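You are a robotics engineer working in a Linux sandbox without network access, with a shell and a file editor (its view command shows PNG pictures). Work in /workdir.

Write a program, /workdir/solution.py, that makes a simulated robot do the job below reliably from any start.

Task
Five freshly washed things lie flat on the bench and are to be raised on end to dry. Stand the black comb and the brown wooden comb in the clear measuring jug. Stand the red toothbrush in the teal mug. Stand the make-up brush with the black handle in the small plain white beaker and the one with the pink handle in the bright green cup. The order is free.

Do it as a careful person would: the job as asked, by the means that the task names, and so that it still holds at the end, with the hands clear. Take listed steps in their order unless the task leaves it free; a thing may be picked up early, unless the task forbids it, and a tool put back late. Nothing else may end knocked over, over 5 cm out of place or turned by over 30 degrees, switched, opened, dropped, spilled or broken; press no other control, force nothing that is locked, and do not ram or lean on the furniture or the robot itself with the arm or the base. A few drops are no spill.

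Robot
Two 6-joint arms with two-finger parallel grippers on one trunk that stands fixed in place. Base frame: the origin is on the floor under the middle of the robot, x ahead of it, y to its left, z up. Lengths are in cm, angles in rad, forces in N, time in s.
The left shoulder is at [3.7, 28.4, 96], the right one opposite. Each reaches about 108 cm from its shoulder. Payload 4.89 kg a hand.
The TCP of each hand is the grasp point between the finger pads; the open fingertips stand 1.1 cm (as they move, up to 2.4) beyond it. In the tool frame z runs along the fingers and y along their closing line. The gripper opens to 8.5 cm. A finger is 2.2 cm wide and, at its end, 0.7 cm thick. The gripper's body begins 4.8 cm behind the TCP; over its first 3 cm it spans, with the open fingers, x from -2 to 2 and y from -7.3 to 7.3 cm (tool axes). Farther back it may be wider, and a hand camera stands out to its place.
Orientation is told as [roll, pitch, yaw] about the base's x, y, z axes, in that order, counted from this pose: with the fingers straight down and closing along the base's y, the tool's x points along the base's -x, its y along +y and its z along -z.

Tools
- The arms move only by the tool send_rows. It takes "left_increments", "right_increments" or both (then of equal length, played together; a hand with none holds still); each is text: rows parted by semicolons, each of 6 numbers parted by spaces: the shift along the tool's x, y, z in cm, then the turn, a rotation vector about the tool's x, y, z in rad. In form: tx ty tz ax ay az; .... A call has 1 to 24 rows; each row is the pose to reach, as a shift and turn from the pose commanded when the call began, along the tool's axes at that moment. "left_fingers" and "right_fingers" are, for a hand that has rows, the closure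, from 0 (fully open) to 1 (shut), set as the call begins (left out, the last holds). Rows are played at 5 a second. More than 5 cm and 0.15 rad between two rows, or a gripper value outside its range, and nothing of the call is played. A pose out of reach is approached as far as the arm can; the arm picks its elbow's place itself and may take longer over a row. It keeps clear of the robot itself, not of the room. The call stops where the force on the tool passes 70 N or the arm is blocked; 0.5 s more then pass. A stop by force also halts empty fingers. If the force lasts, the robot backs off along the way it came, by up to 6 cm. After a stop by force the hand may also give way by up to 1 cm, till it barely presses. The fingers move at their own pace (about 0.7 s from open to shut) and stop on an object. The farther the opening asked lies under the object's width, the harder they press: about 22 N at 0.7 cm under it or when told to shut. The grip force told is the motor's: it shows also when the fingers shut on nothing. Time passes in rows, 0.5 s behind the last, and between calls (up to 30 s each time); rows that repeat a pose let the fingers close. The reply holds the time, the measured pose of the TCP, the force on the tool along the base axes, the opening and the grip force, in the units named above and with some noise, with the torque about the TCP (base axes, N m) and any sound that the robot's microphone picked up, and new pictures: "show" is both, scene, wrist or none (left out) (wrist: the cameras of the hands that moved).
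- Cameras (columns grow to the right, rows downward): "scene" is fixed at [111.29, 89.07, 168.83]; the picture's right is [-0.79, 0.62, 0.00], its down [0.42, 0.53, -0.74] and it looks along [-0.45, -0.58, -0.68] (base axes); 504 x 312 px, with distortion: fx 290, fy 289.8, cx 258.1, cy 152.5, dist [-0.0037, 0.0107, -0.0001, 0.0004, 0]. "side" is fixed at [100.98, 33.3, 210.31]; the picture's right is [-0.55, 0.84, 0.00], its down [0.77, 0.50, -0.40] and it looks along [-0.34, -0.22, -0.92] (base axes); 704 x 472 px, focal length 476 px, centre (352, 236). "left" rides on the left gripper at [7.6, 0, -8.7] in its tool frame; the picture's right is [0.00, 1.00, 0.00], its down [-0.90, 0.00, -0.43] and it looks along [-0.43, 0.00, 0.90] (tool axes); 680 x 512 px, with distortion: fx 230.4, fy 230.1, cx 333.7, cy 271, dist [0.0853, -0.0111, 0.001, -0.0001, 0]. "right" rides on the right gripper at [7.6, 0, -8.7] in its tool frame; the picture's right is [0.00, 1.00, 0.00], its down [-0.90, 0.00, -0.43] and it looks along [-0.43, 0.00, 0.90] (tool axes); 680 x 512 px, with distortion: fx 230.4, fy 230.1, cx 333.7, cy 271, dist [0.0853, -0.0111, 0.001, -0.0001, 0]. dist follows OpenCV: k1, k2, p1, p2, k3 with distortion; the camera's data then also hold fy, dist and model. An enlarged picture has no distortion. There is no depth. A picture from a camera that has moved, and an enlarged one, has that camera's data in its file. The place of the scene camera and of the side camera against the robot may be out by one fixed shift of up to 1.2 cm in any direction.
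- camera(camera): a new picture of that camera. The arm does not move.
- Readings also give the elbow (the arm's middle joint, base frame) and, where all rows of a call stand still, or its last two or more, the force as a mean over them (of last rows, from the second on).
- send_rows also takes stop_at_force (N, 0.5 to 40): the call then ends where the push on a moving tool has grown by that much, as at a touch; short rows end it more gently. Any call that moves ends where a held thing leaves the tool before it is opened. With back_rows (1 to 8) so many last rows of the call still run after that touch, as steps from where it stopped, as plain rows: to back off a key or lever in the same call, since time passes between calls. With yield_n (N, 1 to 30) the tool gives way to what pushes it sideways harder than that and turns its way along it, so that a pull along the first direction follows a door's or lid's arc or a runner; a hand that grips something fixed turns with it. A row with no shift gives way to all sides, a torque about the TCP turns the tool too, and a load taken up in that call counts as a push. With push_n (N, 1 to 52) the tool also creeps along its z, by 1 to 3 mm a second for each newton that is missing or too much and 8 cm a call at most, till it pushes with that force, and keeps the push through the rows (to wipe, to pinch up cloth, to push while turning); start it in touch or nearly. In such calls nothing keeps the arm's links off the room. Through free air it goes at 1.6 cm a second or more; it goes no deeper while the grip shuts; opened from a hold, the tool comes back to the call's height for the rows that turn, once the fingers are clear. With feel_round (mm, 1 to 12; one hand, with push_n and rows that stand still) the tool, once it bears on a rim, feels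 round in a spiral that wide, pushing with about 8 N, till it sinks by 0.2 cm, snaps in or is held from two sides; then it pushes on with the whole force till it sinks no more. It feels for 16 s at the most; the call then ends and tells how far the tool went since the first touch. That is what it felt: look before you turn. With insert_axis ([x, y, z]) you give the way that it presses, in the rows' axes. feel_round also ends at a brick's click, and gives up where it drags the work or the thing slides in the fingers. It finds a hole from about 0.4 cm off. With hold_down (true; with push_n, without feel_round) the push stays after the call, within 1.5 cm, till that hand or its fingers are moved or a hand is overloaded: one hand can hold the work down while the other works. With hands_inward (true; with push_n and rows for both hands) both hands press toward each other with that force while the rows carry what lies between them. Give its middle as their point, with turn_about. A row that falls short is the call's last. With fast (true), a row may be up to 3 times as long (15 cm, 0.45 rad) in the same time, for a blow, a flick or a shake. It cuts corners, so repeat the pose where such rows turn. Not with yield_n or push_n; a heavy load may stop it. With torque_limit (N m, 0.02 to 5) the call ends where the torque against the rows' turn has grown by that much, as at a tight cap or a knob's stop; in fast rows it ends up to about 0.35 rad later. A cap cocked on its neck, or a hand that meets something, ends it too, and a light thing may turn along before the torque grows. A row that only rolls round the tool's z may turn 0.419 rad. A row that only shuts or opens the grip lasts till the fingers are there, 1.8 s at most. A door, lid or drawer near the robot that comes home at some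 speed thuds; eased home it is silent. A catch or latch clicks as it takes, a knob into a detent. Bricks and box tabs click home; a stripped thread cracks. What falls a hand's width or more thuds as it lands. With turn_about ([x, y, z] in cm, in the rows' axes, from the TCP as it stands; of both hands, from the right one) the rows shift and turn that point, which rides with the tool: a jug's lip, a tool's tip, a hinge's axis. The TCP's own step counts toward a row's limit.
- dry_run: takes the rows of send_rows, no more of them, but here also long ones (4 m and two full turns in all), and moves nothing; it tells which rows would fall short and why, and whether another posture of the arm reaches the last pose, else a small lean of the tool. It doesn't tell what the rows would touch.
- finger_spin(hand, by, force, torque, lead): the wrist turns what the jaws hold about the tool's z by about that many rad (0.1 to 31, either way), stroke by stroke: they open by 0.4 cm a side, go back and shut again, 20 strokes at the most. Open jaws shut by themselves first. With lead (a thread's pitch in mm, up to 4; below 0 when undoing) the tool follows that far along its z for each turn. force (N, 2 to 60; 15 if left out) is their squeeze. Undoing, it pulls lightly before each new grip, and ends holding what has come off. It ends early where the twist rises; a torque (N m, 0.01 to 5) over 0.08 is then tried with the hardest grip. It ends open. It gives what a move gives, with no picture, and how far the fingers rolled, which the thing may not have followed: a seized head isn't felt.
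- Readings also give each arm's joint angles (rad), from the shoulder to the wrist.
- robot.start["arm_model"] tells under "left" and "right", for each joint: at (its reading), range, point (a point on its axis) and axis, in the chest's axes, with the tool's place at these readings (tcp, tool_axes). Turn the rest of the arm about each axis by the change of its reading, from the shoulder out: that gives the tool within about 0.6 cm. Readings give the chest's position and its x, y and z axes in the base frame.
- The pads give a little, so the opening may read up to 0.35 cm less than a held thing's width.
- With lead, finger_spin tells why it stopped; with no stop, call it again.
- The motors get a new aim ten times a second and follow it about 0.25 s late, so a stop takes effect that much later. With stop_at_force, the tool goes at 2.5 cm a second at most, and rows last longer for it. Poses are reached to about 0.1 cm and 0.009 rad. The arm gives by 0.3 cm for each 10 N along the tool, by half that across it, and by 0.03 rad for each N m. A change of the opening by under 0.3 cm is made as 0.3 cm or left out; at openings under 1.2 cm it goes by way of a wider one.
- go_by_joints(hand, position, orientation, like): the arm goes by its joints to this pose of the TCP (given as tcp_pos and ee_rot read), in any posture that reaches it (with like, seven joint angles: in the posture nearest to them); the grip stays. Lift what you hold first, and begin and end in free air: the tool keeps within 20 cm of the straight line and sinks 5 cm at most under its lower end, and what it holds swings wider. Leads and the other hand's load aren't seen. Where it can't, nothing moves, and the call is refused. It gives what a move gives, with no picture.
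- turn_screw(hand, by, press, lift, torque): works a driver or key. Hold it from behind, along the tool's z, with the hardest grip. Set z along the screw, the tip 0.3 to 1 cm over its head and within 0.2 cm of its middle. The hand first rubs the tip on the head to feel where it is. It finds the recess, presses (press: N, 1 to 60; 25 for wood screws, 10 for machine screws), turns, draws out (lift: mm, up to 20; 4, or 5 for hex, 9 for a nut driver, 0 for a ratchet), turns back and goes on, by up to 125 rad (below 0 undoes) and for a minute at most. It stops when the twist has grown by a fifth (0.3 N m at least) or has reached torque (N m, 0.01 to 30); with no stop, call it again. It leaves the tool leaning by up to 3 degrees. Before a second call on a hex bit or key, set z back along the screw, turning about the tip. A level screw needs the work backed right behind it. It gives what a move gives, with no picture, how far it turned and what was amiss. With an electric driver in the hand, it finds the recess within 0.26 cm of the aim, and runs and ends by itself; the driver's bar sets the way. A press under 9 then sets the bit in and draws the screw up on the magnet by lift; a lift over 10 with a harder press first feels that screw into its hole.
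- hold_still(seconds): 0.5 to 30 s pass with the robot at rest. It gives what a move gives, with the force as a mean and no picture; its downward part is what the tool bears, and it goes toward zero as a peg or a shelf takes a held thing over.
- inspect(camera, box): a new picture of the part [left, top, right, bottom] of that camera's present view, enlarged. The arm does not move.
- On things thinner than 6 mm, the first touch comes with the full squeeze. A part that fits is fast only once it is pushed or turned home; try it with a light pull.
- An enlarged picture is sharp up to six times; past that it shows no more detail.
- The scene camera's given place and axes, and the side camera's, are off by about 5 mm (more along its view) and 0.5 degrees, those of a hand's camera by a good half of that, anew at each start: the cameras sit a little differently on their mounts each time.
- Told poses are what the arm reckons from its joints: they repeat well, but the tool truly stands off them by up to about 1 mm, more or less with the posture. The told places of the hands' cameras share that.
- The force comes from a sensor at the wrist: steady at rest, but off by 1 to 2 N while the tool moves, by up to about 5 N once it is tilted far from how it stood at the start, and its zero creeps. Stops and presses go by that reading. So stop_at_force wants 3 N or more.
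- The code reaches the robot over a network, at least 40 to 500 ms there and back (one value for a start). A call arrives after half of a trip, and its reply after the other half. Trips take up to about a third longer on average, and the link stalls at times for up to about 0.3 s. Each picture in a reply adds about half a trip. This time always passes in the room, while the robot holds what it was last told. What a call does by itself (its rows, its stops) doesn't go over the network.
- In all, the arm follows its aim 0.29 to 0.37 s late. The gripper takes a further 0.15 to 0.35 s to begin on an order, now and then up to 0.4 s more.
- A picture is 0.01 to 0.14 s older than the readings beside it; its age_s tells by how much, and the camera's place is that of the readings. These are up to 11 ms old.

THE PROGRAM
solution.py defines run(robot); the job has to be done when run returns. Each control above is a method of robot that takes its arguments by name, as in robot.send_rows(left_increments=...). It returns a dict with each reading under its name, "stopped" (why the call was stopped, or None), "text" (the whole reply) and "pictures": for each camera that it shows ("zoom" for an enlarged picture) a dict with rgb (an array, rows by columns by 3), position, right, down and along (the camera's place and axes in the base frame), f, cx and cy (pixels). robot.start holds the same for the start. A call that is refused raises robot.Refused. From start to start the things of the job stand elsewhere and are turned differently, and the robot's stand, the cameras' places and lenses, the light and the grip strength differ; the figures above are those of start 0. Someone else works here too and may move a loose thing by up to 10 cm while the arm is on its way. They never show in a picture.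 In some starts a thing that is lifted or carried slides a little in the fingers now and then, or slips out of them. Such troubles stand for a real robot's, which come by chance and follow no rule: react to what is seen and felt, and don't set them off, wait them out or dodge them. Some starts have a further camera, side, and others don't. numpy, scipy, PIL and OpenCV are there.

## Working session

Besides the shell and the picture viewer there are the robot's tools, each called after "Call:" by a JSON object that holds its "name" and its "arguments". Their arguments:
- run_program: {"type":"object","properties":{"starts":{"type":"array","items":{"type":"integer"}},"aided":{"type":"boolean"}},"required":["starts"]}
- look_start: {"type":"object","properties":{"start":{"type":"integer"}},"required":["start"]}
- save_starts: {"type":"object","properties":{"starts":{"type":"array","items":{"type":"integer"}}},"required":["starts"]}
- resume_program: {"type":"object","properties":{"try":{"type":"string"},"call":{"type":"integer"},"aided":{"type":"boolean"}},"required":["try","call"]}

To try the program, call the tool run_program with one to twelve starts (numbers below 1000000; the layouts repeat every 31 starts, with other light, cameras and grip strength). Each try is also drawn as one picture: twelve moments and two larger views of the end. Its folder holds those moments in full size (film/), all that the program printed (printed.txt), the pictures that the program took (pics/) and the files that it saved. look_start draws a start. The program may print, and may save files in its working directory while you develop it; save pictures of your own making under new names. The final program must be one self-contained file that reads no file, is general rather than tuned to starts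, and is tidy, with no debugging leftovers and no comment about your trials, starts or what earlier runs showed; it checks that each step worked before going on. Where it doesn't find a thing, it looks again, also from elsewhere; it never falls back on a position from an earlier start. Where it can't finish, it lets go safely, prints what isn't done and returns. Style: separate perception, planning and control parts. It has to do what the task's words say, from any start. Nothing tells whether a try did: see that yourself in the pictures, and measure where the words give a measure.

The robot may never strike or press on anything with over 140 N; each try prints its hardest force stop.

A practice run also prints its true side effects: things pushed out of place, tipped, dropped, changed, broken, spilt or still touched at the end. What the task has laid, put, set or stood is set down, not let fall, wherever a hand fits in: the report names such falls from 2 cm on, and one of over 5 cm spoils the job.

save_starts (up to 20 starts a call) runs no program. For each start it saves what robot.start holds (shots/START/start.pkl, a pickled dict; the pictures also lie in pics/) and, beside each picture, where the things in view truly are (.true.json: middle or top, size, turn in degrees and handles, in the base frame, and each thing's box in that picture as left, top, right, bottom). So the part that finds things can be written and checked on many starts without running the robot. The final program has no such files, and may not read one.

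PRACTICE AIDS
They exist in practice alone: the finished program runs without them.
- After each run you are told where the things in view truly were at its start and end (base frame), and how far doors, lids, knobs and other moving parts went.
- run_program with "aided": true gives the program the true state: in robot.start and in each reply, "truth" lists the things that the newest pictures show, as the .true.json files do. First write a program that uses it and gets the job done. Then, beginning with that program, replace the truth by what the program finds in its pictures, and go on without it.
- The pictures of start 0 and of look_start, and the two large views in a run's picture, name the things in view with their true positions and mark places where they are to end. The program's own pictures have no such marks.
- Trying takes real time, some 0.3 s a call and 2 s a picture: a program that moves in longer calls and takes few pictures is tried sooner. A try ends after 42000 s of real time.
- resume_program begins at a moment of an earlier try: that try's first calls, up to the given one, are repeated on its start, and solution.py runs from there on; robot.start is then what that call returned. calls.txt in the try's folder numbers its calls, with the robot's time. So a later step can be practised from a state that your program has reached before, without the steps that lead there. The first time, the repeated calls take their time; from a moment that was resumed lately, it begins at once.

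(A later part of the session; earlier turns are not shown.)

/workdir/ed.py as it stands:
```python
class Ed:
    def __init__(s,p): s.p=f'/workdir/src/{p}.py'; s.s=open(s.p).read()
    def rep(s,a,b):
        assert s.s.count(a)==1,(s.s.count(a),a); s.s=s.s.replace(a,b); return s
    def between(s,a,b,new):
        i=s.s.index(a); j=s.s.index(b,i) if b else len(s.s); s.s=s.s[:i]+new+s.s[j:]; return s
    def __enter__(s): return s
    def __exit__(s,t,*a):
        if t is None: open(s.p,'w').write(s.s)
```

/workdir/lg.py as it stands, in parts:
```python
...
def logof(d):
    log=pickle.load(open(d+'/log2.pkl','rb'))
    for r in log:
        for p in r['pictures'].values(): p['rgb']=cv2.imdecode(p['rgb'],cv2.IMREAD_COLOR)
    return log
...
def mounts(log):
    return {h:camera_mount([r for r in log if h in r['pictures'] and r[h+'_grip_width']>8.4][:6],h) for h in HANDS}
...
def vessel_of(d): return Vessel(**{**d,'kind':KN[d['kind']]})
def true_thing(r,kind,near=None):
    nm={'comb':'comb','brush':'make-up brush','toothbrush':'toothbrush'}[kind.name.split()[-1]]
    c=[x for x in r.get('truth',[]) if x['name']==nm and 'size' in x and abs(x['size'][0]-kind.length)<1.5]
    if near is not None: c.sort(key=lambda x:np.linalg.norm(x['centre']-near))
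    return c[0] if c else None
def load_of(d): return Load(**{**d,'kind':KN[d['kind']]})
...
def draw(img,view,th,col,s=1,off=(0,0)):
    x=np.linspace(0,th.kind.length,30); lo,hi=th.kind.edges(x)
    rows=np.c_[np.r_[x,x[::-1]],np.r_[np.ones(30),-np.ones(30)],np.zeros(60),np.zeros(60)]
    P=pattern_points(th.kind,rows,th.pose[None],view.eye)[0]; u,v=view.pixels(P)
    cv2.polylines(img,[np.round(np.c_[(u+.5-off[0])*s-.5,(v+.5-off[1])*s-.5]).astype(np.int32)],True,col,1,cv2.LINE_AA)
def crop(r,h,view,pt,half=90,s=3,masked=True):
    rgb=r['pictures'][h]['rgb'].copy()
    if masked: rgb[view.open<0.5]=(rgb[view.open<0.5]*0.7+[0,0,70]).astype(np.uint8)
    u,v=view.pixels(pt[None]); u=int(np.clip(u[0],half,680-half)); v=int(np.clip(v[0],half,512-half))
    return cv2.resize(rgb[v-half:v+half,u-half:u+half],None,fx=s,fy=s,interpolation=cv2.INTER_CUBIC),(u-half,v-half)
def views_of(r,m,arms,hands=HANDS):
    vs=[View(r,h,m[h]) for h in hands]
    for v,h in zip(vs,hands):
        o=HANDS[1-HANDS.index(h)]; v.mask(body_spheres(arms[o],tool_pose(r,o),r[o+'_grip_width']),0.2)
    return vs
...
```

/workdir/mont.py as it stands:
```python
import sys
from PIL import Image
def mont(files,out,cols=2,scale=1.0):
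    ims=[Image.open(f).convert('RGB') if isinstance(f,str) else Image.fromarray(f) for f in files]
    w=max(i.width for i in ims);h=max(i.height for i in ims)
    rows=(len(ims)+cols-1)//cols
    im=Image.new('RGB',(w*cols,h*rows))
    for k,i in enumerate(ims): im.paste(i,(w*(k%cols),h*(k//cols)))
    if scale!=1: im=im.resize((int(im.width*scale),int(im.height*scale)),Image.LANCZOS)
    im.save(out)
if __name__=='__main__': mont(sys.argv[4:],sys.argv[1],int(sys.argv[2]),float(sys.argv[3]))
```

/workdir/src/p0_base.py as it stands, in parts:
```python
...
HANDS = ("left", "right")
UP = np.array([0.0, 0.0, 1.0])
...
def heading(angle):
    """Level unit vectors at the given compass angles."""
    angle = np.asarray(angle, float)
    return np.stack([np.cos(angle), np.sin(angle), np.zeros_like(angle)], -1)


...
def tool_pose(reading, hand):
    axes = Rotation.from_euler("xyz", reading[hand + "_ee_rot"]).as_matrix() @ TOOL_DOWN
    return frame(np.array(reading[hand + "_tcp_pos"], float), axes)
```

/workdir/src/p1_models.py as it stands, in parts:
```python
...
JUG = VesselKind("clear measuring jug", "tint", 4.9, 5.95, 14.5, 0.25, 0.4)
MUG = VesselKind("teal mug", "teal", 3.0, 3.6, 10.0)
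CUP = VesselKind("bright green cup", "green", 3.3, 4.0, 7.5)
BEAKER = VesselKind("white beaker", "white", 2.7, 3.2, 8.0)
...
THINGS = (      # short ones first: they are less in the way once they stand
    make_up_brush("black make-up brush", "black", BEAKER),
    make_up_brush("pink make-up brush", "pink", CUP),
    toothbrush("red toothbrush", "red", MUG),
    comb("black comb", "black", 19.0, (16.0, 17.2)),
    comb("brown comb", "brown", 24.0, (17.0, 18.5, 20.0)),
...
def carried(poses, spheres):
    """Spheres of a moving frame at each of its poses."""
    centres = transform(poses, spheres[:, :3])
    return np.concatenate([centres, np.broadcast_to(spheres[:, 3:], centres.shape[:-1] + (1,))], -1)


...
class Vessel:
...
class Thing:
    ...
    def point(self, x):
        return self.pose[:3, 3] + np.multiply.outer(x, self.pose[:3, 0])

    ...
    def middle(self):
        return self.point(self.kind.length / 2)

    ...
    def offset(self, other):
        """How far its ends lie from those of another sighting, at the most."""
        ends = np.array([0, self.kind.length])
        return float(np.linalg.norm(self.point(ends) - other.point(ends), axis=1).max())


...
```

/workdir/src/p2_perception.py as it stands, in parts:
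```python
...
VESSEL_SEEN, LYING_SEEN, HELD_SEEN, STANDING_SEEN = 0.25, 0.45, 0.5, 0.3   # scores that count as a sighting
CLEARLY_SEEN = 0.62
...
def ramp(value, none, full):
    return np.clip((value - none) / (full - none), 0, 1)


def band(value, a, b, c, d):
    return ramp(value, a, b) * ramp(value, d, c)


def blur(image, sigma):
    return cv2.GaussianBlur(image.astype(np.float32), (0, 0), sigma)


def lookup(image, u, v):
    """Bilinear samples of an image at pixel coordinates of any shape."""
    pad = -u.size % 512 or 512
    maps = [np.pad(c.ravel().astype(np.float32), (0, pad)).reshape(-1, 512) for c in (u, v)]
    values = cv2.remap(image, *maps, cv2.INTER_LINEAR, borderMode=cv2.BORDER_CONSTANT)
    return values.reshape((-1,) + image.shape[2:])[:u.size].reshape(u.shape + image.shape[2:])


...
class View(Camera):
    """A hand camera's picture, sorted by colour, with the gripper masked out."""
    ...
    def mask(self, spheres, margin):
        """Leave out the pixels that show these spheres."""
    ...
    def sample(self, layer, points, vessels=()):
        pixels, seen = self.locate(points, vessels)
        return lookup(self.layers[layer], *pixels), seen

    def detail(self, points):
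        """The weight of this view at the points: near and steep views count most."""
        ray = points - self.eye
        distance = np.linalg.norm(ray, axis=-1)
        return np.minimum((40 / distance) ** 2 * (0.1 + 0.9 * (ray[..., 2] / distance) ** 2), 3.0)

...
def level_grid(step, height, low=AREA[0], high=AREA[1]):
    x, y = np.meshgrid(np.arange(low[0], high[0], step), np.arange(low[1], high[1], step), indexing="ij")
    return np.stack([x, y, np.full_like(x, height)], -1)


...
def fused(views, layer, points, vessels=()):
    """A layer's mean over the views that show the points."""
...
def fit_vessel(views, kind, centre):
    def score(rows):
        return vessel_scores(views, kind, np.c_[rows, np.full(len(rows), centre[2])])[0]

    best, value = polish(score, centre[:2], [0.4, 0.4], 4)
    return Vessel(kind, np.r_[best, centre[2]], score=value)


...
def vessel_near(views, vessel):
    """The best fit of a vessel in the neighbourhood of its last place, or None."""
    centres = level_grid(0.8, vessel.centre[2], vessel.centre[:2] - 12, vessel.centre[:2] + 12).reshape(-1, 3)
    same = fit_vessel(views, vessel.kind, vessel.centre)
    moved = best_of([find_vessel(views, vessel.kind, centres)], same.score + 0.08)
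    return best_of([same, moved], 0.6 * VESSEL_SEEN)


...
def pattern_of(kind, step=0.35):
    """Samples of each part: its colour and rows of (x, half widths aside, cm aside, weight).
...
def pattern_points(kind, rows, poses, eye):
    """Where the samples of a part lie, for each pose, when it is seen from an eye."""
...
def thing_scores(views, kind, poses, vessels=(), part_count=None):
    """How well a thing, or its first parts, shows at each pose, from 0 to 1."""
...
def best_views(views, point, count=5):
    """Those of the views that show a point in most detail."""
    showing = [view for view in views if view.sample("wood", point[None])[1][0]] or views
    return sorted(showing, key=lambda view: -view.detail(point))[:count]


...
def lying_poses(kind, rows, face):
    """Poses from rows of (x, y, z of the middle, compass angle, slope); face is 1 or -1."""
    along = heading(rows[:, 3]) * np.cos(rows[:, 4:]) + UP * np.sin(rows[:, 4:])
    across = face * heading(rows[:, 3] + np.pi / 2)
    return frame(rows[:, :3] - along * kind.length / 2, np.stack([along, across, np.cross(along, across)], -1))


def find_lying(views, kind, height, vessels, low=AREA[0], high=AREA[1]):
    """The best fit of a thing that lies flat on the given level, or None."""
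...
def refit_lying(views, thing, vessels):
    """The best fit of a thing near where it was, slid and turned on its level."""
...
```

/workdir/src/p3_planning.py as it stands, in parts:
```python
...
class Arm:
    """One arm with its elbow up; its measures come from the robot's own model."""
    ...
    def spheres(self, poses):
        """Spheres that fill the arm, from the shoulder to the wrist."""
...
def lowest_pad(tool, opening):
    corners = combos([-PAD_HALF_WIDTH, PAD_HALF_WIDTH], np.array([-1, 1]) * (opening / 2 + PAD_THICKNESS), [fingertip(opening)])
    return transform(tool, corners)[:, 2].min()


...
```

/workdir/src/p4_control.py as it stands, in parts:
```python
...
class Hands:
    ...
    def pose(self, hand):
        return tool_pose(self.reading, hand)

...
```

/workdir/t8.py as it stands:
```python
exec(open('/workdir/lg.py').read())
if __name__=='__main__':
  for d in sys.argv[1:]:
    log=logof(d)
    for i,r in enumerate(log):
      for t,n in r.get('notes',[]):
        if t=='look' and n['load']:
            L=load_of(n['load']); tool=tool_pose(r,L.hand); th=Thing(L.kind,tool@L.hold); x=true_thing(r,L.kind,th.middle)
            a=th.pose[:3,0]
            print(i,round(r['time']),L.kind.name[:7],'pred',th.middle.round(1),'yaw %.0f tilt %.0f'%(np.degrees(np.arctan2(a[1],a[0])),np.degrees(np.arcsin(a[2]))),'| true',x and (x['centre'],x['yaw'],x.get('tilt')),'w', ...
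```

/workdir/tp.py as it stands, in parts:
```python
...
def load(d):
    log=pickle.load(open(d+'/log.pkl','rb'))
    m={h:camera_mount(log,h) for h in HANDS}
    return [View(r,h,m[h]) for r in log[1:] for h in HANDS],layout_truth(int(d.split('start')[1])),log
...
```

View /workdir/v.png

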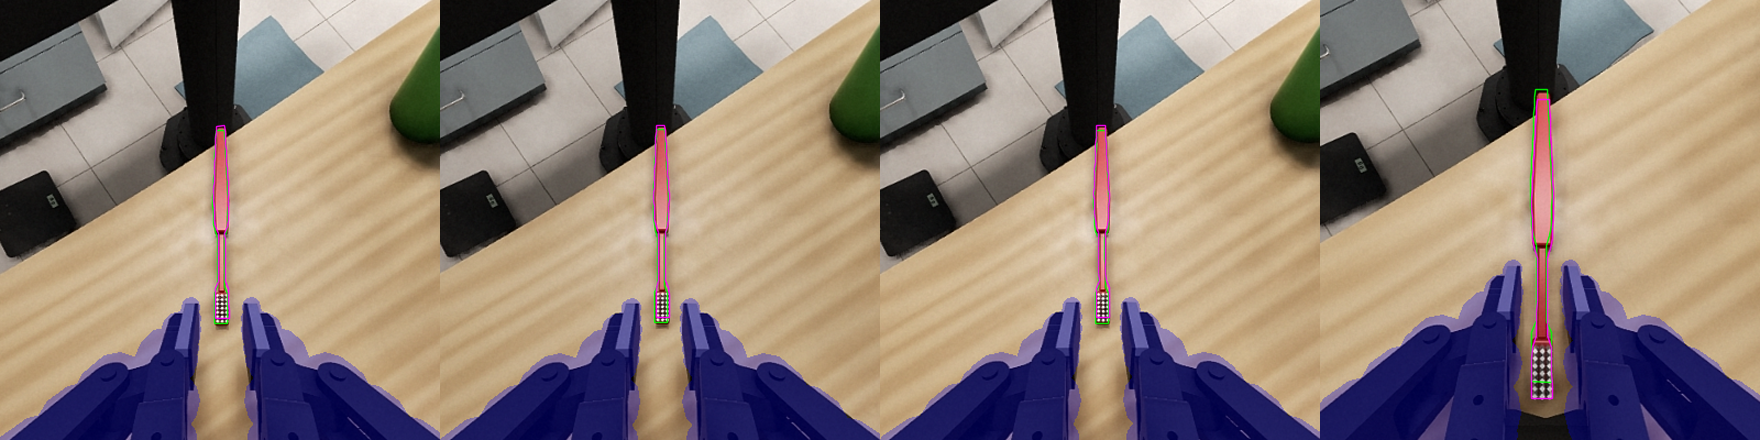

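```bash
cd /workdir && cat > e5.py <<'EOF'
from ed import Ed
with Ed('p2_perception') as e:
    e.between('LOOKS = {','\n\ndef ramp(','''LOOKS = {                   # the ways in which a colour may show, in glare and in shadow
    "black": ("black", "matt black", "dark"), "brown": ("brown", "matt brown"),
    "pink": ("pink", "any pink"), "red": ("red", "any red"),
}
''')
    e.rep('''        "red": ramp(a, 0.3, 0.65) * band(b, -0.65, -0.5, -0.13, -0.03),
''','''        "any red": ramp(a, 0.08, 0.28) * band(b, -0.65, -0.5, -0.13, -0.03),
''')
    e.rep('''    layers["pink"] =''','''    layers["red"] = layers["any red"] * (0.4 + 0.6 * ramp(a, 0.3, 0.65))
    layers["pink"] =''')
with Ed('p5_job') as e:
    e.rep('min(LYING_SEEN, 0.7 * thing.score)','STILL_SEEN')
with Ed('p2_perception') as e:
    e.rep('CLEARLY_SEEN = 0.62\n','STILL_SEEN, CLEARLY_SEEN = 0.33, 0.62\n')
EOF
python3 e5.py; python3 t17.py runs/011_start20 red; cat > t18.py <<'EOF'
exec(open('/workdir/lg.py').read())
# first survey of each run: lying fits against the truth
for d in sys.argv[1:]:
    log=logof(d); tag,i,span,vs,_=None,None,None,None,None
    m=mounts(log); sw=[i for i,r in enumerate(log) if len(r['pictures'])==2 and i][:5]; vs=[View(log[j],h,m[h]) for j in sw for h in HANDS]
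    ves={}
    for r in log[:sw[-1]+1]:
        for x in r.get('truth',[]):
            TV={'bench jug':JUG,'rinse beaker':BEAKER,'tooth mug':MUG,'soda cup':CUP}
            if 'top' in x and x['name'] in TV: ves[TV[x['name']]]=Vessel(TV[x['name']],np.r_[x['top'][:2],86.0])
    out=[]
    for k in THINGS:
        f=find_lying(vs,k,86,list(ves.values())); c=[true_thing(r,k,f.middle) for r in log[:sw[-1]+1]]; x=min([x for x in c if x],key=lambda x:np.linalg.norm(x['centre']-f.middle))
        out.append('%s %.2f/%.1f'%(k.name[:7],f.score,np.linalg.norm((x['centre']-f.middle)[:2])))
    print(d[5:],' | '.join(out))
EOF
python3 t18.py runs/011_start* runs/010_start9
```

```text
93 right fit 0.76 [0.93, 0.92] [ 59.6 -37.4  86.4] [60.0, -37.6, 86.7] [-0.004, 0.634, -0.609]
109 right fit 0.73 [0.93, 0.93] [ 59.6 -37.4  86.4] [60.0, -37.6, 86.7] [-0.002, 0.634, -0.608]
190 right fit 0.79 [0.93, 0.92] [ 59.6 -37.3  86.4] [60.0, -37.6, 86.7] [-0.004, 0.634, -0.607]
193 right fit 0.78 [0.91, 0.94] [ 59.6 -37.4  86.4] [60.0, -37.6, 86.7] [0.001, 0.627, -0.597]
011_start16 black m 0.79/0.1 | pink ma 0.81/0.2 | red too 0.70/0.0 | black c 0.72/0.1 | brown c 0.85/0.1
011_start20 black m 0.72/0.1 | pink ma 0.77/0.3 | red too 0.74/0.1 | black c 0.81/0.0 | brown c 0.93/0.0
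011_start22 black m 0.76/0.2 | pink ma 0.78/0.3 | red too 0.46/0.1 | black c 0.68/0.2 | brown c 0.85/0.2
010_start9 black m 0.70/0.1 | pink ma 0.75/0.3 | red too 0.49/0.5 | black c 0.67/0.2 | brown c 0.92/0.2
```

```bash
cd /workdir && cat > t19.py <<'EOF'
exec(open('/workdir/lg.py').read())
ims=[]
for d in sys.argv[1:]:
    log=logof(d); m=mounts(log); sw=[i for i,r in enumerate(log) if len(r['pictures'])==2 and i][:5]; vs=[View(log[j],h,m[h]) for j in sw for h in HANDS]; rs=[(log[j],h) for j in sw for h in HANDS]
    k=THINGS[2]; f=find_lying(vs,k,86,[]); bv=best_views(vs,f.middle)
    print(d,[[float(thing_scores([v],k,f.pose[None],(),c)[0].round(2)) for c in (1,2,3)]+[float(v.detail(f.middle).round(1))] for v in bv])
    for v in bv:
        r,h=rs[vs.index(v)]; im,off=crop(r,h,v,f.middle,85,2); draw(im,v,f,(0,255,0),2,off); ims.append(im)
cv2.imwrite('v.png',np.vstack([np.hstack(ims[j:j+5]) for j in range(0,len(ims),5)])[...,::-1])
EOF
python3 t19.py runs/011_start22 runs/010_start9
```

```text
runs/011_start22 [[0.36, 0.49, 0.51, 0.6], [0.26, 0.44, 0.45, 0.4], [0.4, 0.51, 0.51, 0.3], [0.1, 0.25, 0.29, 0.2], [0.1, 0.29, 0.31, 0.1]]
runs/010_start9 [[0.37, 0.44, 0.38, 0.8], [0.24, 0.4, 0.46, 0.8], [0.22, 0.39, 0.45, 0.4], [0.21, 0.2, 0.17, 0.1]]Traceback (most recent call last):
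  File "/workdir/t19.py", line 9, in <module>
    cv2.imwrite('v.png',np.vstack([np.hstack(ims[j:j+5]) for j in range(0,len(ims),5)])[...,::-1])
                        ~~~~~~~~~^^^^^^^^^^^^^^^^^^^^^^^^^^^^^^^^^^^^^^^^^^^^^^^^^^^^^^
    return _nx.concatenate(arrs, 0, dtype=dtype, casting=casting)
           ~~~~~~~~~~~~~~~^^^^^^^^^^^^^^^^^^^^^^^^^^^^^^^^^^^^^^^
ValueError: all the input array dimensions except for the concatenation axis must match exactly, but along dimension 1, the array at index 0 has size 1700 and the array at index 1 has size 1360
```

View /workdir/v.png

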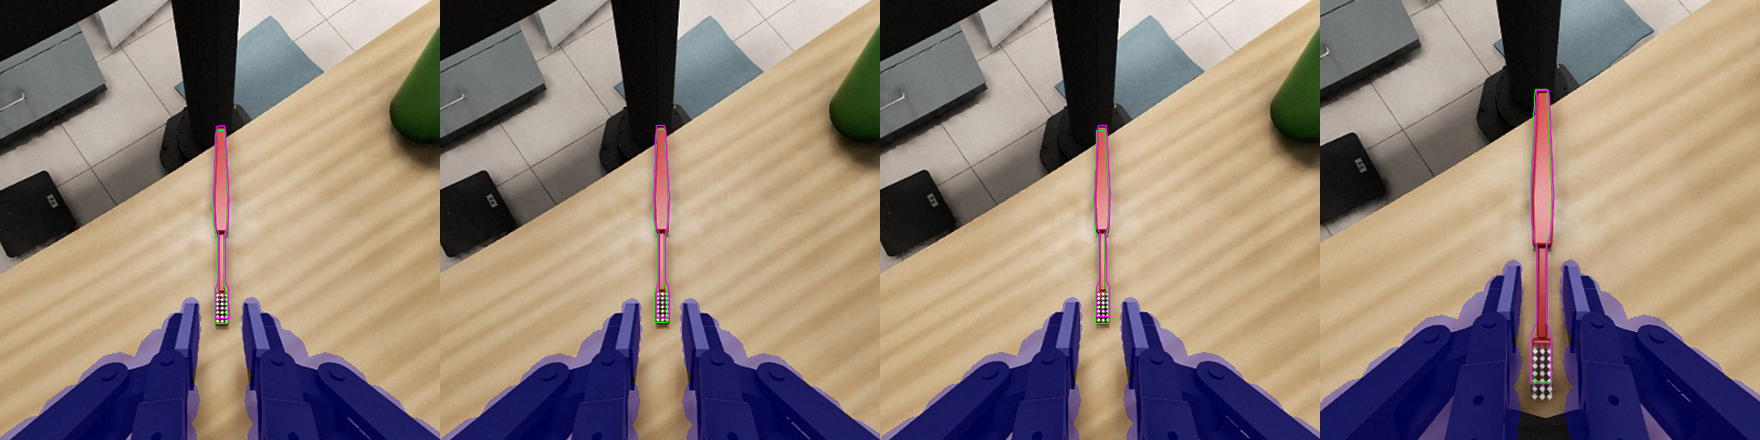

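```bash
cd /workdir && cat >> lg.py <<'EOF'
def sheet(ims,cols=4,out='v.png'):
    rows=[np.hstack(ims[j:j+cols]+[ims[0]*0]*(cols-len(ims[j:j+cols]))) for j in range(0,len(ims),cols)]
    cv2.imwrite(out,np.vstack(rows)[...,::-1])
EOF
python3 - <<'EOF'
s=open('/workdir/t19.py').read().split("cv2.imwrite")[0].replace("for v in bv:\n","for v in bv[:2]:\n").replace("draw(im,v,f,(0,255,0),2,off); ims.append(im)","""ims.append(im)
        L=np.dstack([v.layers[n] for n in('red','any red','bristle')]); ims.append(cv2.resize((L[off[1]:off[1]+170,off[0]:off[0]+170]*255).astype(np.uint8),None,fx=2,fy=2)); draw(ims[-1],v,f,(0,255,0),2,off)
        print(v.sample('tone',f.point(np.arange(1,10,2.)))[0].round(2).tolist())""")+"sheet(ims)\n"
open('/workdir/t19.py','w').write(s)
EOF
python3 t19.py runs/011_start22 runs/010_start9
```

```text
runs/011_start22 [[0.36, 0.49, 0.51, 0.6], [0.26, 0.44, 0.45, 0.4], [0.4, 0.51, 0.51, 0.3], [0.1, 0.25, 0.29, 0.2], [0.1, 0.29, 0.31, 0.1]]
[[0.15000000596046448, -0.49000000953674316, -0.4399999976158142], [1.6100000143051147, -0.20999999344348907, -0.9900000095367432], [1.5700000524520874, -0.17000000178813934, -0.6700000166893005], [1.440000057220459, -0.17000000178813934, -0.6299999952316284], [2.259999990463257, -0.5899999737739563, -0.6899999976158142]]
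[[0.009999999776482582, -0.4699999988079071, -0.12999999523162842], [0.6200000047683716, -0.38999998569488525, -0.44999998807907104], [1.7000000476837158, -0.12999999523162842, -0.6700000166893005], [1.940000057220459, -0.15000000596046448, -0.8299999833106995], [2.5199999809265137, -0.5899999737739563, -0.7300000190734863]]
runs/010_start9 [[0.37, 0.44, 0.38, 0.8], [0.24, 0.4, 0.46, 0.8], [0.22, 0.39, 0.45, 0.4], [0.21, 0.2, 0.17, 0.1]]
[[0.1599999964237213, -0.25, -1.0299999713897705], [0.10000000149011612, -0.3199999928474426, -0.6499999761581421], [2.1500000953674316, -0.3199999928474426, -1.0399999618530273], [2.4200000762939453, -0.27000001072883606, -1.2400000095367432], [2.309999942779541, -0.5299999713897705, -0.7099999785423279]]
[[-0.11999999731779099, -0.5099999904632568, -0.05999999865889549], [0.6399999856948853, -0.36000001430511475, -0.5799999833106995], [1.2899999618530273, -0.1599999964237213, -0.5699999928474426], [1.399999976158142, -0.14000000059604645, -0.5799999833106995], [2.319999933242798, -0.5899999737739563, -0.7200000286102295]]
```

View /workdir/v.png

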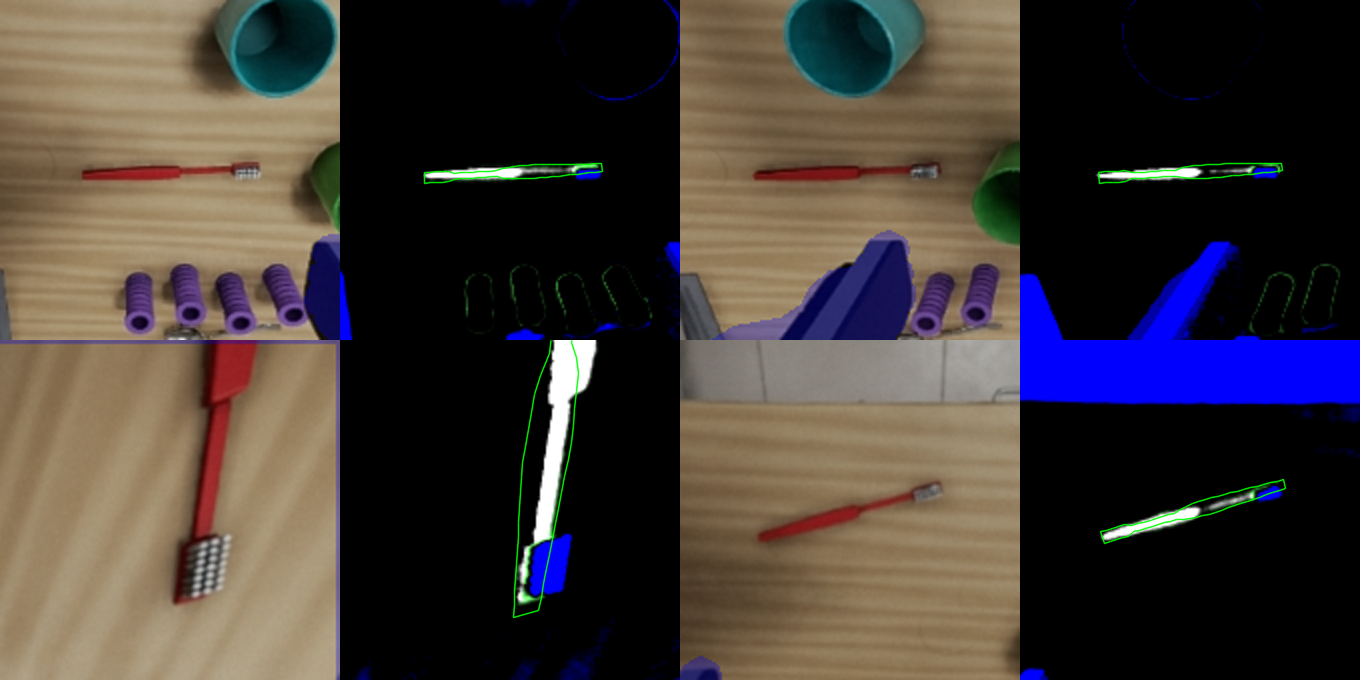

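```bash
cd /workdir && cat > t20.py <<'EOF'
exec(open('/workdir/lg.py').read())
for d in sys.argv[1:]:
    log=logof(d); m=mounts(log); sw=[i for i,r in enumerate(log) if len(r['pictures'])==2 and i][:5]; vs=[View(log[j],h,m[h]) for j in sw for h in HANDS]
    k=THINGS[2]; x=true_thing(log[0],k); bv=best_views(vs,np.array(x['centre']))
    for flip in (0,np.pi):
        th=Thing(k,lying_poses(k,np.array([[*x['centre'][:2],86+k.level,np.radians(x['yaw'])+flip,0]]),1)[0]); f=refit_lying(vs,th,[])
        print(d,flip,round(f.score,2),[float(thing_scores(bv,k,f.pose[None],(),c)[0].round(2)) for c in (1,2,3)],f.offset(th))
        grid=level_grid(.25,86+k.level,th.middle[:2]-12,th.middle[:2]+12); parts=[]
        for colour,s in pattern_of(k,.7):
            mp=blur(fused(vs,colour,grid),.8); cells=(pattern_points(k,s,f.pose[None],f.middle+100*UP)[...,:2]-(th.middle[:2]-12))/.25
            parts.append(float((lookup(mp,cells[...,1],cells[...,0])@s[:,3])[0].round(2)))
        print('   map',parts)
    print(np.round([fused(bv[:3],'tone',f.point(np.array([q]))[:,None][0])[0] if 0 else bv[0].sample('tone',f.point(np.array([q])))[0][0] for q in (0.8,1.5,2.2)],2).tolist())
EOF
python3 t20.py runs/011_start22 runs/010_start9 runs/010_start6
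```

```text
runs/011_start22 0 0.41 [0.64, 0.44, 0.41] 0.16770509831249059
   map [0.57, 0.35, 0.33]
runs/011_start22 3.141592653589793 0.46 [0.28, 0.44, 0.46] 0.37071145958396595
   map [0.22, 0.52, 0.45]
[[0.2199999988079071, -0.4699999988079071, -0.3700000047683716], [0.1899999976158142, -0.49000000953674316, -0.46000000834465027], [0.2800000011920929, -0.4699999988079071, -0.4699999988079071]]
runs/010_start9 0 0.46 [0.65, 0.51, 0.46] 0.3824031006354079
   map [0.53, 0.28, 0.26]
runs/010_start9 3.141592653589793 0.49 [0.28, 0.44, 0.49] 0.5658124713431387
   map [0.21, 0.57, 0.51]
[[0.699999988079071, -0.30000001192092896, -0.6399999856948853], [-0.03999999910593033, -0.2800000011920929, -1.059999942779541], [-0.07999999821186066, -0.36000001430511475, -0.7599999904632568]]
runs/010_start6 0 0.72 [0.83, 0.83, 0.72] 0.07500000000000284
   map [0.6, 0.48, 0.41]
runs/010_start6 3.141592653589793 0.53 [0.4, 0.48, 0.53] 0.23717082451263072
   map [0.29, 0.49, 0.46]
[[-0.27000001072883606, -0.5199999809265137, -0.30000001192092896], [-0.3100000023841858, -0.5299999713897705, -0.2199999988079071], [-0.10999999940395355, -0.5199999809265137, -0.28999999165534973]]
```

```bash
cd /workdir && cat > e6.py <<'EOF'
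from ed import Ed
with Ed('p2_perception') as e:
    e.rep('''ramp(a, 0.08, 0.28) * band(b, -0.65, -0.5, -0.13, -0.03),''','''ramp(a, 0.08, 0.28) * ramp(b, -0.65, -0.5) * ramp(b - 0.25 * a, -0.12, -0.22),''')
    e.rep('''np.maximum(layers["red"], np.maximum(layers["white"], 0.65 * glare))''','''np.maximum(0.5 * layers["red"], band(a, -0.3, -0.2, 0.2, 0.4) * band(b, -0.55, -0.42, -0.18, -0.1))''')
    e.rep('''every part that is in view has to fit."""
    weights = np.minimum(2 * np.array(shown), 1)
''','''every part that is in view has to fit, the handle most."""
    weights = np.minimum(2 * np.array(shown), 1)
    weights[0] *= 2
''')
EOF
python3 e6.py; cat > t21.py <<'EOF'
exec(open('/workdir/lg.py').read())
for d in sys.argv[1:]:
    if glob.glob(d+'/log2.pkl'): log=logof(d)
    else: log=pickle.load(open(d+'/log.pkl','rb'))
    m=mounts(log); sw=[i for i,r in enumerate(log) if len(r['pictures'])==2 and i][:5]; vs=[View(log[j],h,m[h]) for j in sw for h in HANDS]; out=[]
    ves=[]
    for r in log[:1]:
        for x in r.get('truth',[]):
            TV={'bench jug':JUG,'rinse beaker':BEAKER,'tooth mug':MUG,'soda cup':CUP}
            if 'top' in x and x['name'] in TV: ves.append(Vessel(TV[x['name']],np.r_[x['top'][:2],86.0]))
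    for k in THINGS:
        f=find_lying(vs,k,86,ves); c=[true_thing(r,k,f.middle) for r in log[:sw[-1]+1]]; x=min([x for x in c if x],key=lambda x:np.linalg.norm(x['centre']-f.middle))
        a=np.arctan2(f.pose[1,0],f.pose[0,0]); e=abs((a-np.radians(x['yaw'])-np.pi*k.flat+np.pi)%(2*np.pi)-np.pi)
        g=max(refit_lying(vs,Thing(k,lying_poses(k,np.array([[*f.middle,a+np.pi,k.slope]]),face)[0]),ves).score for face in (1,-1))
        out.append('%s %.2f/%.2f%s'%(k.name[:7],f.score,g,' BAD' if e>.1 or np.linalg.norm((x['centre']-f.middle)[:2])>.7 else ''))
    print(d[5:],' | '.join(out),flush=True)
EOF
(python3 t21.py runs/011_start* runs/009_start* > a.txt &  python3 t21.py runs/010_start* runs/008_start[234] > b.txt; wait; cat a.txt b.txt)
```

```text
011_start16 black m 0.77/0.24 | pink ma 0.84/0.23 | red too 0.84/0.43 | black c 0.73/0.54 | brown c 0.86/0.54
011_start20 black m 0.71/0.22 | pink ma 0.79/0.23 | red too 0.87/0.34 | black c 0.82/0.56 | brown c 0.94/0.55
011_start22 black m 0.74/0.25 | pink ma 0.80/0.23 | red too 0.72/0.41 | black c 0.68/0.52 | brown c 0.86/0.52
009_start0 black m 0.68/0.21 | pink ma 0.79/0.23 | red too 0.91/0.50 | black c 0.90/0.56 | brown c 0.89/0.54
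009_start1 black m 0.72/0.23 | pink ma 0.80/0.22 | red too 0.78/0.44 | black c 0.80/0.53 | brown c 0.84/0.54
010_start21 black m 0.70/0.23 | pink ma 0.81/0.23 | red too 0.91/0.42 | black c 0.79/0.54 | brown c 0.94/0.57
010_start5 black m 0.71/0.24 | pink ma 0.83/0.22 | red too 0.86/0.42 | black c 0.76/0.47 | brown c 0.90/0.53
010_start6 black m 0.76/0.23 | pink ma 0.85/0.23 | red too 0.84/0.44 | black c 0.87/0.56 | brown c 0.93/0.55
010_start9 black m 0.67/0.23 | pink ma 0.76/0.22 | red too 0.69/0.43 | black c 0.67/0.48 | brown c 0.94/0.56
008_start2 black m 0.70/0.18 | pink ma 0.79/0.23 | red too 0.77/0.44 | black c 0.76/0.53 | brown c 0.92/0.56
008_start3 black m 0.76/0.20 | pink ma 0.83/0.20 | red too 0.86/0.46 | black c 0.86/0.52 | brown c 0.93/0.54
008_start4 black m 0.67/0.19 | pink ma 0.78/0.23 | red too 0.82/0.37 | black c 0.72/0.46 | brown c 0.92/0.57
```

```bash
cd /workdir && cat > t22.py <<'EOF'
exec(open('/workdir/lg.py').read())
# calls of one hand in a range: pose, pad height, width, force, truth of a kind
log=pickle.load(open(sys.argv[1]+'/log2.pkl','rb')); h=sys.argv[2]; k=[k for k in THINGS if k.name.startswith(sys.argv[3])][0]
for i in range(int(sys.argv[4]),int(sys.argv[5])):
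    r=log[i]; T=tool_pose(r,h); x=true_thing(r,k,T[:3,3]); w=r[h+'_grip_width']
    print(i,round(r['time']),np.round(T[:3,3],1),np.round(r[h+'_ee_rot'],2),'pad %.2f'%lowest_pad(T,min(w,8.5)),'w',w,'F',r[h+'_ft_force'],(r['stopped'] or '')[:30] or '',{a:b for a,b in r['call'][1].items() if a!='show'} or '',(x['centre'],x['yaw'],x['tilt']) if x and r['pictures'] else '',[t for t,n in r.get('notes',[])] or '')
EOF
python3 t22.py runs/011_start20 left 'black c' 126 146; python3 t8.py runs/011_start20 | grep ' c '
```

```text
126 437 [ 55.   58.  122.1] [-0.  0.  0.] pad 120.96 w 8.5 F [-0.4, 0.1, -0.3]   ([67.8, 35.6, 86.2], -2.0, 0) ['look']
127 440 [ 55.   58.  122.1] [-0.  0.  0.] pad 120.96 w 8.5 F [-0.5, 0.7, -0.2]    
128 443 [ 55.   58.  122.1] [-0.  0.  0.] pad 120.96 w 8.5 F [-0.2, 0.6, -0.2]  {'stop_at_force': 7.0}  
129 444 [ 55.   58.  122.1] [-0.  0.  0.] pad 120.96 w 8.5 F [-0.5, 0.6, -0.4]   ([67.8, 35.6, 86.2], -2.0, 0) ['look']
130 446 [ 55.   58.  122.1] [-0.  0.  0.] pad 120.96 w 8.5 F [-0.1, 0.5, -0.4]    
131 450 [ 55.   58.  122.1] [-0.  0.  0.] pad 120.97 w 8.5 F [-0.5, 0.5, -0.3]  {'stop_at_force': 4.0}  
132 453 [ 55.   58.  122.1] [-0.  0.  0.] pad 120.98 w 8.5 F [-0.3, 0.2, 0.0]  {'right_fingers': 1.0}  
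133 455 [ 55.   58.  122.1] [-0.  0.  0.] pad 120.96 w 8.5 F [-0.2, 0.3, -0.3]  {'stop_at_force': 7.0}  
134 458 [ 55.   58.  122.1] [-0.  0.  0.] pad 120.96 w 8.5 F [-0.2, 0.3, -0.3]    
135 463 [ 56.4  52.5 120. ] [-0.28  0.38  1.1 ] pad 117.34 w 8.5 F [0.2, 1.1, 1.1]    
136 467 [ 57.7  47.4 118.2] [0.61 0.71 2.56] pad 114.65 w 8.5 F [-0.2, 0.1, 1.7]    
137 472 [ 57.7  47.4 118.2] [0.61 0.71 2.56] pad 114.65 w 8.5 F [0.0, -0.4, 1.3]    
138 477 [ 57.7  47.4 118.2] [0.61 0.71 2.56] pad 114.65 w 8.5 F [-0.5, -0.5, 1.7]    
139 482 [ 57.7  47.4 118.2] [0.61 0.71 2.56] pad 114.65 w 8.5 F [-0.5, -0.3, 1.9]    
140 483 [ 57.7  47.4 118.2] [0.61 0.71 2.56] pad 114.65 w 8.5 F [-0.3, -0.6, 1.6]   ([67.2, 17.6, 112.3], -130.0, 83) ['look']
141 489 [ 71.2  35.6 111.8] [-0.87  0.29  0.42] pad 107.11 w 8.5 F [-0.6, 0.2, 1.4]    
142 491 [ 71.2  35.6 111.8] [-0.87  0.29  0.42] pad 107.12 w 8.5 F [-0.8, -0.1, 1.8]    
143 492 [ 71.2  35.6 111.8] [-0.87  0.29  0.42] pad 107.11 w 8.5 F [-0.8, -0.4, 1.8]   ([66.9, 17.3, 112.2], -132.0, 80) ['look']
144 496 [ 71.2  35.6 111.8] [-0.87  0.29  0.42] pad 107.11 w 8.5 F [-0.9, 0.4, 1.5]  {'stop_at_force': 7.0}  
145 497 [ 71.2  35.6 111.8] [-0.87  0.29  0.42] pad 107.11 w 8.5 F [-0.8, -0.1, 1.7]   ([66.9, 17.3, 107.7], -132.0, 80) ['look']
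140 483 black c pred [ 66.7  17.2 112.4] yaw 46 tilt 79 | true ([67.2, 17.6, 112.3], -130.0, 83) w 2.81
143 492 black c pred [ 66.7  17.2 112.4] yaw 45 tilt 79 | true ([66.9, 17.3, 112.2], -132.0, 80) w 2.81
145 497 black c pred [ 66.7  17.2 107.9] yaw 45 tilt 79 | true ([66.9, 17.3, 107.7], -132.0, 80) w 2.81
173 582 brown c pred [ 64.4  14.1 114.8] yaw -120 tilt 79 | true ([63.9, 13.3, 114.6], 57.0, 86) w 2.81
175 586 brown c pred [ 64.4  14.1 114.8] yaw -121 tilt 79 | true ([64.4, 14.1, 114.8], 58.0, 79) w 2.81
177 591 brown c pred [ 64.3  14.1 110.3] yaw -121 tilt 79 | true ([64.3, 14.0, 110.3], 58.0, 79) w 2.81
```

```bash
cd /workdir && python3 - <<'EOF'
import pickle
log=pickle.load(open('/workdir/runs/011_start16/log2.pkl','rb'))
print([i for i,r in enumerate(log) if any(t=='slip' for t,n in r.get('notes',[]))])
EOF
python3 t22.py runs/011_start16 left 'black c' 102 120
```

```text
[112]
102 292 [76.4 38.5 89.7] [0.   0.26 1.79] pad 87.11 w 3.03 F [0.7, -0.3, 0.7]  {'stop_at_force': 7.0}  
103 293 [76.4 38.5 89.7] [0.   0.26 1.79] pad 87.11 w 3.03 F [0.6, -0.2, 0.8]   ([77.6, 36.3, 86.2], 103.0, 0) ['look']
104 295 [76.4 38.4 89. ] [0.   0.26 1.79] pad 86.47 w 3.03 F [0.4, -0.6, 0.0]    
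105 298 [76.4 38.4 88.5] [0.   0.25 1.79] pad 85.97 w 3.03 F [0.4, -0.8, 1.0] stopped in row 12 (left hand): {'stop_at_force': 4.0}  
106 300 [76.4 38.4 88.6] [0.   0.25 1.79] pad 86.08 w 3.03 F [0.4, -0.9, 0.4]    
107 302 [76.4 38.4 88.6] [0.   0.25 1.8 ] pad 86.01 w 1.65 F [0.3, -1.0, 0.7]  {'left_fingers': 1.0}  
108 304 [76.4 38.4 90.2] [0.   0.25 1.8 ] pad 87.51 w 1.65 F [0.2, -0.8, -0.7]  {'stop_at_force': 7.0}  
109 306 [76.4 38.4 93.2] [0.   0.25 1.8 ] pad 90.55 w 1.65 F [0.5, -0.6, -0.1]    
110 311 [ 75.8  37.  101.2] [-0.09  0.03  0.71] pad 98.55 w 1.65 F [1.0, -0.2, -0.2]    
111 316 [ 75.   35.2 101.2] [ 0.1   0.04 -0.58] pad 98.58 w 1.65 F [1.0, 0.2, 0.0]    
112 318 [ 74.9  35.  101.2] [ 0.1   0.1  -0.79] pad 98.66 w 0.0 F [1.0, -0.2, 0.2] stopped in row 4 (left hand):    ['slip']
113 320 [ 74.9  34.9 101.2] [ 0.1  0.1 -0.8] pad 98.64 w 0.0 F [0.9, -0.3, 0.7]  {'right_fingers': 0.0}  
114 324 [ 55.  58. 122.] [-0.  0. -0.] pad 119.60 w 0.0 F [0.9, -0.8, -0.1]    
115 326 [ 55.  58. 122.] [-0.  0.  0.] pad 120.91 w 8.52 F [1.3, -0.5, -0.4]  {'left_fingers': 0.0}  
116 330 [ 67.9   9.9 120. ] [-0.  0.  0.] pad 118.84 w 8.52 F [0.8, 0.0, 0.5]    
117 332 [ 67.9   9.9 120. ] [-0.  0.  0.] pad 118.84 w 8.52 F [0.7, -0.1, 0.4]   ([74.5, 35.0, 86.2], -36.0, 0) ['sweep']
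118 334 [ 68.1  36.  120.1] [ 0.01 -0.    0.  ] pad 118.99 w 8.52 F [0.4, -0.8, 0.5]    
119 335 [ 68.1  36.  120.1] [ 0.01 -0.    0.  ] pad 118.98 w 8.52 F [0.5, -0.7, 0.4]   ([74.5, 35.0, 86.2], -36.0, 0) ['sweep']
```

```bash
cd /workdir && python3 t22.py runs/011_start20 right 'black c' 126 136 | cut -c1-170;  python3 t22.py runs/011_start20 left 'brown c' 156 168 | cut -c1-170; for d in runs/010* runs/011*; do python3 t8.py $d | awk '{k=$3 $4; if(!(k in s)){s[k]=1; print}}' | python3 -c "
import sys,re
o=[]
for l in sys.stdin:
    m=re.search(r'^\d+ \d+ (\w+ \w).*tilt (\d+) \| true \(.*, (\d+)\) w',l)
    if m: o.append('%s %+d'%(m[1],int(m[3])-int(m[2])))
print(o)"; done
```

```text
126 437 [54.2 36.1 95.8] [-0.    0.63  3.1 ] pad 93.37 w 4.46 F [-2.3, -0.1, 2.3]   ([67.8, 35.6, 86.2], -2.0, 0) ['look']
127 440 [56.9 36.  91.7] [-0.    0.63  3.1 ] pad 89.27 w 4.46 F [-2.3, -0.3, 2.2]    
128 443 [59.2 35.8 89.6] [0.01 0.63 3.11] pad 87.11 w 4.46 F [-2.4, -0.2, 2.2]  {'stop_at_force': 7.0}  
129 444 [59.2 35.9 89.6] [0.01 0.63 3.11] pad 87.11 w 4.46 F [-2.2, -0.2, 2.2]   ([67.8, 35.6, 86.2], -2.0, 0) ['look']
130 446 [59.3 35.9 89. ] [-0.    0.63  3.1 ] pad 86.60 w 4.46 F [-2.4, -0.2, 2.0]    
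131 450 [59.3 35.9 88.3] [0.   0.63 3.1 ] pad 85.93 w 4.54 F [-1.7, 0.0, 5.5]  {'stop_at_force': 4.0}  
132 453 [59.2 35.9 88.5] [0.   0.63 3.1 ] pad 85.90 w 2.81 F [-4.0, -0.9, 8.4]  {'right_fingers': 1.0}  
133 455 [59.2 35.9 89.6] [0.   0.63 3.1 ] pad 87.07 w 2.81 F [-1.9, 0.2, 1.6]  {'stop_at_force': 7.0}  
134 458 [59.3 35.9 92.6] [0.   0.63 3.1 ] pad 90.04 w 2.81 F [-2.2, -0.1, 1.9]    
135 463 [59.2 35.9 92.6] [0.   0.63 3.1 ] pad 90.05 w 2.81 F [-2.1, -0.2, 2.0]    
156 531 [ 71.2  35.6 111.8] [-0.87  0.29  0.41] pad 107.92 w 4.46 F [-0.2, -0.3, 2.4]  {'left_fingers': np.float64(0.47058823529411764)}  
157 535 [ 68.2  37.  103.6] [-0.1  -0.05 -0.44] pad 101.05 w 4.46 F [0.1, 0.5, -0.1]    
158 539 [65.4 38.2 95.8] [ 0.    0.63 -1.35] pad 93.37 w 4.46 F [-0.1, 0.1, -0.4]    
159 540 [65.4 38.3 95.8] [ 0.    0.63 -1.35] pad 93.37 w 4.46 F [0.0, -0.2, -0.4]   ([62.3, 51.9, 86.2], 103.0, 0) ['look']
160 542 [64.8 41.1 91.8] [ 0.    0.63 -1.35] pad 89.34 w 4.46 F [-0.1, 0.3, -0.5]    
161 545 [64.4 43.3 89.5] [ 0.    0.63 -1.35] pad 87.10 w 4.46 F [0.1, 0.0, -0.7]  {'stop_at_force': 7.0}  
162 546 [64.4 43.3 89.5] [ 0.    0.63 -1.35] pad 87.11 w 4.46 F [-0.2, 0.0, -0.6]   ([62.3, 51.9, 86.2], 103.0, 0) ['look']
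163 549 [64.3 43.3 89. ] [ 0.    0.63 -1.35] pad 86.58 w 4.46 F [0.0, 0.0, -0.3]    
164 552 [64.3 43.2 88.4] [ 0.    0.63 -1.35] pad 85.96 w 4.46 F [-0.1, 0.8, 0.5] stopped in row 13 (left hand): {'stop_at_force': 4.0}  
165 554 [64.2 43.2 88.5] [ 0.    0.63 -1.35] pad 86.05 w 4.46 F [-0.1, 0.1, -0.4]    
166 556 [64.3 43.2 88.5] [ 0.    0.63 -1.35] pad 85.96 w 2.81 F [-0.3, -0.1, 1.6]  {'left_fingers': 1.0}  
167 559 [64.3 43.2 90. ] [ 0.    0.63 -1.35] pad 87.42 w 2.81 F [-0.1, -0.2, -1.3]  {'stop_at_force': 7.0}  
['black m +0', 'pink m +0', 'red t +0', 'black c +0', 'brown c +0']
['black m +0', 'pink m +0', 'red t +0', 'black c +1', 'brown c +0']
['black m +0', 'pink m -1', 'red t +0', 'black c +3', 'brown c +1']
['black m +0', 'pink m +0', 'red t +0', 'black c +0', 'brown c +0']
['black m -1', 'pink m -3', 'red t +0', 'black c +0', 'brown c +1']
['black m -1', 'pink m -1', 'black c +4', 'brown c +7', 'red t +0']
['black m -1', 'pink m -1', 'red t +0', 'black c +1', 'brown c +0']
```

```bash
cd /workdir && cat > t23.py <<'EOF'
exec(open('/workdir/lg.py').read())
rng=np.random.default_rng(0)
for d in sys.argv[1:]:
    log=logof(d); m=mounts(log); arms={h:Arm(log[0],h) for h in HANDS}; out=[]
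    for i,r in enumerate(log):
      for t,n in r.get('notes',[]):
        if t=='look' and n['load'] and len(n['hands'])==2:
            L=load_of(n['load']); tool=tool_pose(r,L.hand); ves=vessel_of(n['scene']['vessels'][L.kind.vessel.name]); vs=views_of(r,m,arms)
            if not ves.kind.clear and out and L.kind.name[:7] in out[-1]: continue
            for v in vs: v.mask(carried(tool,L.spheres()),.3)
            s=[fit_vessel(q,ves.kind,ves.centre).score for q in (vs,[vs[1-HANDS.index(L.hand)]])]
            false=[fit_vessel(vs,ves.kind,ves.centre+rng.uniform(4,10)*heading(a)) for a in np.arange(8)*.785]
            false=max(f.score for f in false if np.linalg.norm(f.centre-ves.centre)>1.5)
            f=vessel_near(vs,replace(ves,centre=ves.centre+8*heading(rng.uniform(0,6.3))))
            out.append('%s %.2f w%.2f f%.2f%s'%(L.kind.name[:7],s[0],s[1],false,'' if f and np.linalg.norm(f.centre-ves.centre)<1 else ' LOST'))
    print(d[5:],' | '.join(out),flush=True)
EOF
(python3 t23.py runs/011_start* > a.txt &  python3 t23.py runs/010_start* > b.txt; wait; cat a.txt b.txt)
```

```text
011_start16 black m 0.71 w0.56 f0.14 | pink ma 0.79 w0.65 f0.23 | red too 0.74 w0.44 f0.26 | black c 0.41 w0.37 f0.10 | black c 0.39 w0.34 f0.15 | brown c 0.32 w0.41 f0.09 | brown c 0.31 w0.40 f0.08
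011_start20 black m 0.71 w0.46 f0.09 | pink ma 0.73 w0.56 f0.22 | black c 0.29 w0.31 f0.11 | black c 0.45 w0.43 f0.10 | black c 0.46 w0.43 f0.11 | brown c 0.32 w0.37 f0.10 | brown c 0.40 w0.36 f0.06 | brown c 0.36 w0.37 f0.12 | red too 0.70 w0.68 f0.14
011_start22 black m 0.76 w0.61 f0.15 | pink ma 0.75 w0.52 f0.22 | red too 0.77 w0.56 f0.22 | black c 0.43 w0.45 f0.10 | black c 0.36 w0.46 f0.08 | brown c 0.21 w0.24 f0.11 | brown c 0.18 w0.22 f0.11
010_start21 black m 0.70 w0.55 f0.17 | pink ma 0.78 w0.60 f0.21 | red too 0.77 w0.63 f0.22 | black c 0.41 w0.49 f0.09 | black c 0.44 w0.47 f0.12 | brown c 0.37 w0.37 f0.12 | brown c 0.32 w0.37 f0.12
010_start5 black m 0.68 w0.60 f0.27 | pink ma 0.72 w0.71 f0.17 | red too 0.77 w0.75 f0.19 | black c 0.32 w0.32 f0.11 | black c 0.34 w0.33 f0.11 | brown c 0.25 w0.26 f0.08 | brown c 0.29 w0.24 f0.10
010_start6 black m 0.69 w0.54 f0.18 | pink ma 0.67 w0.74 f0.19 | red too 0.73 w0.70 f0.17 | black c 0.38 w0.39 f0.14 | black c 0.39 w0.40 f0.12 | black c 0.34 w0.38 f0.11 | brown c 0.40 w0.40 f0.14 | brown c 0.36 w0.39 f0.14
010_start9 black m 0.64 w0.50 f0.17 | pink ma 0.68 w0.68 f0.30 | red too 0.70 w0.50 f0.28 | black c 0.42 w0.44 f0.12 | black c 0.40 w0.44 f0.12 | brown c 0.36 w0.33 f0.09 | brown c 0.38 w0.36 f0.12
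```

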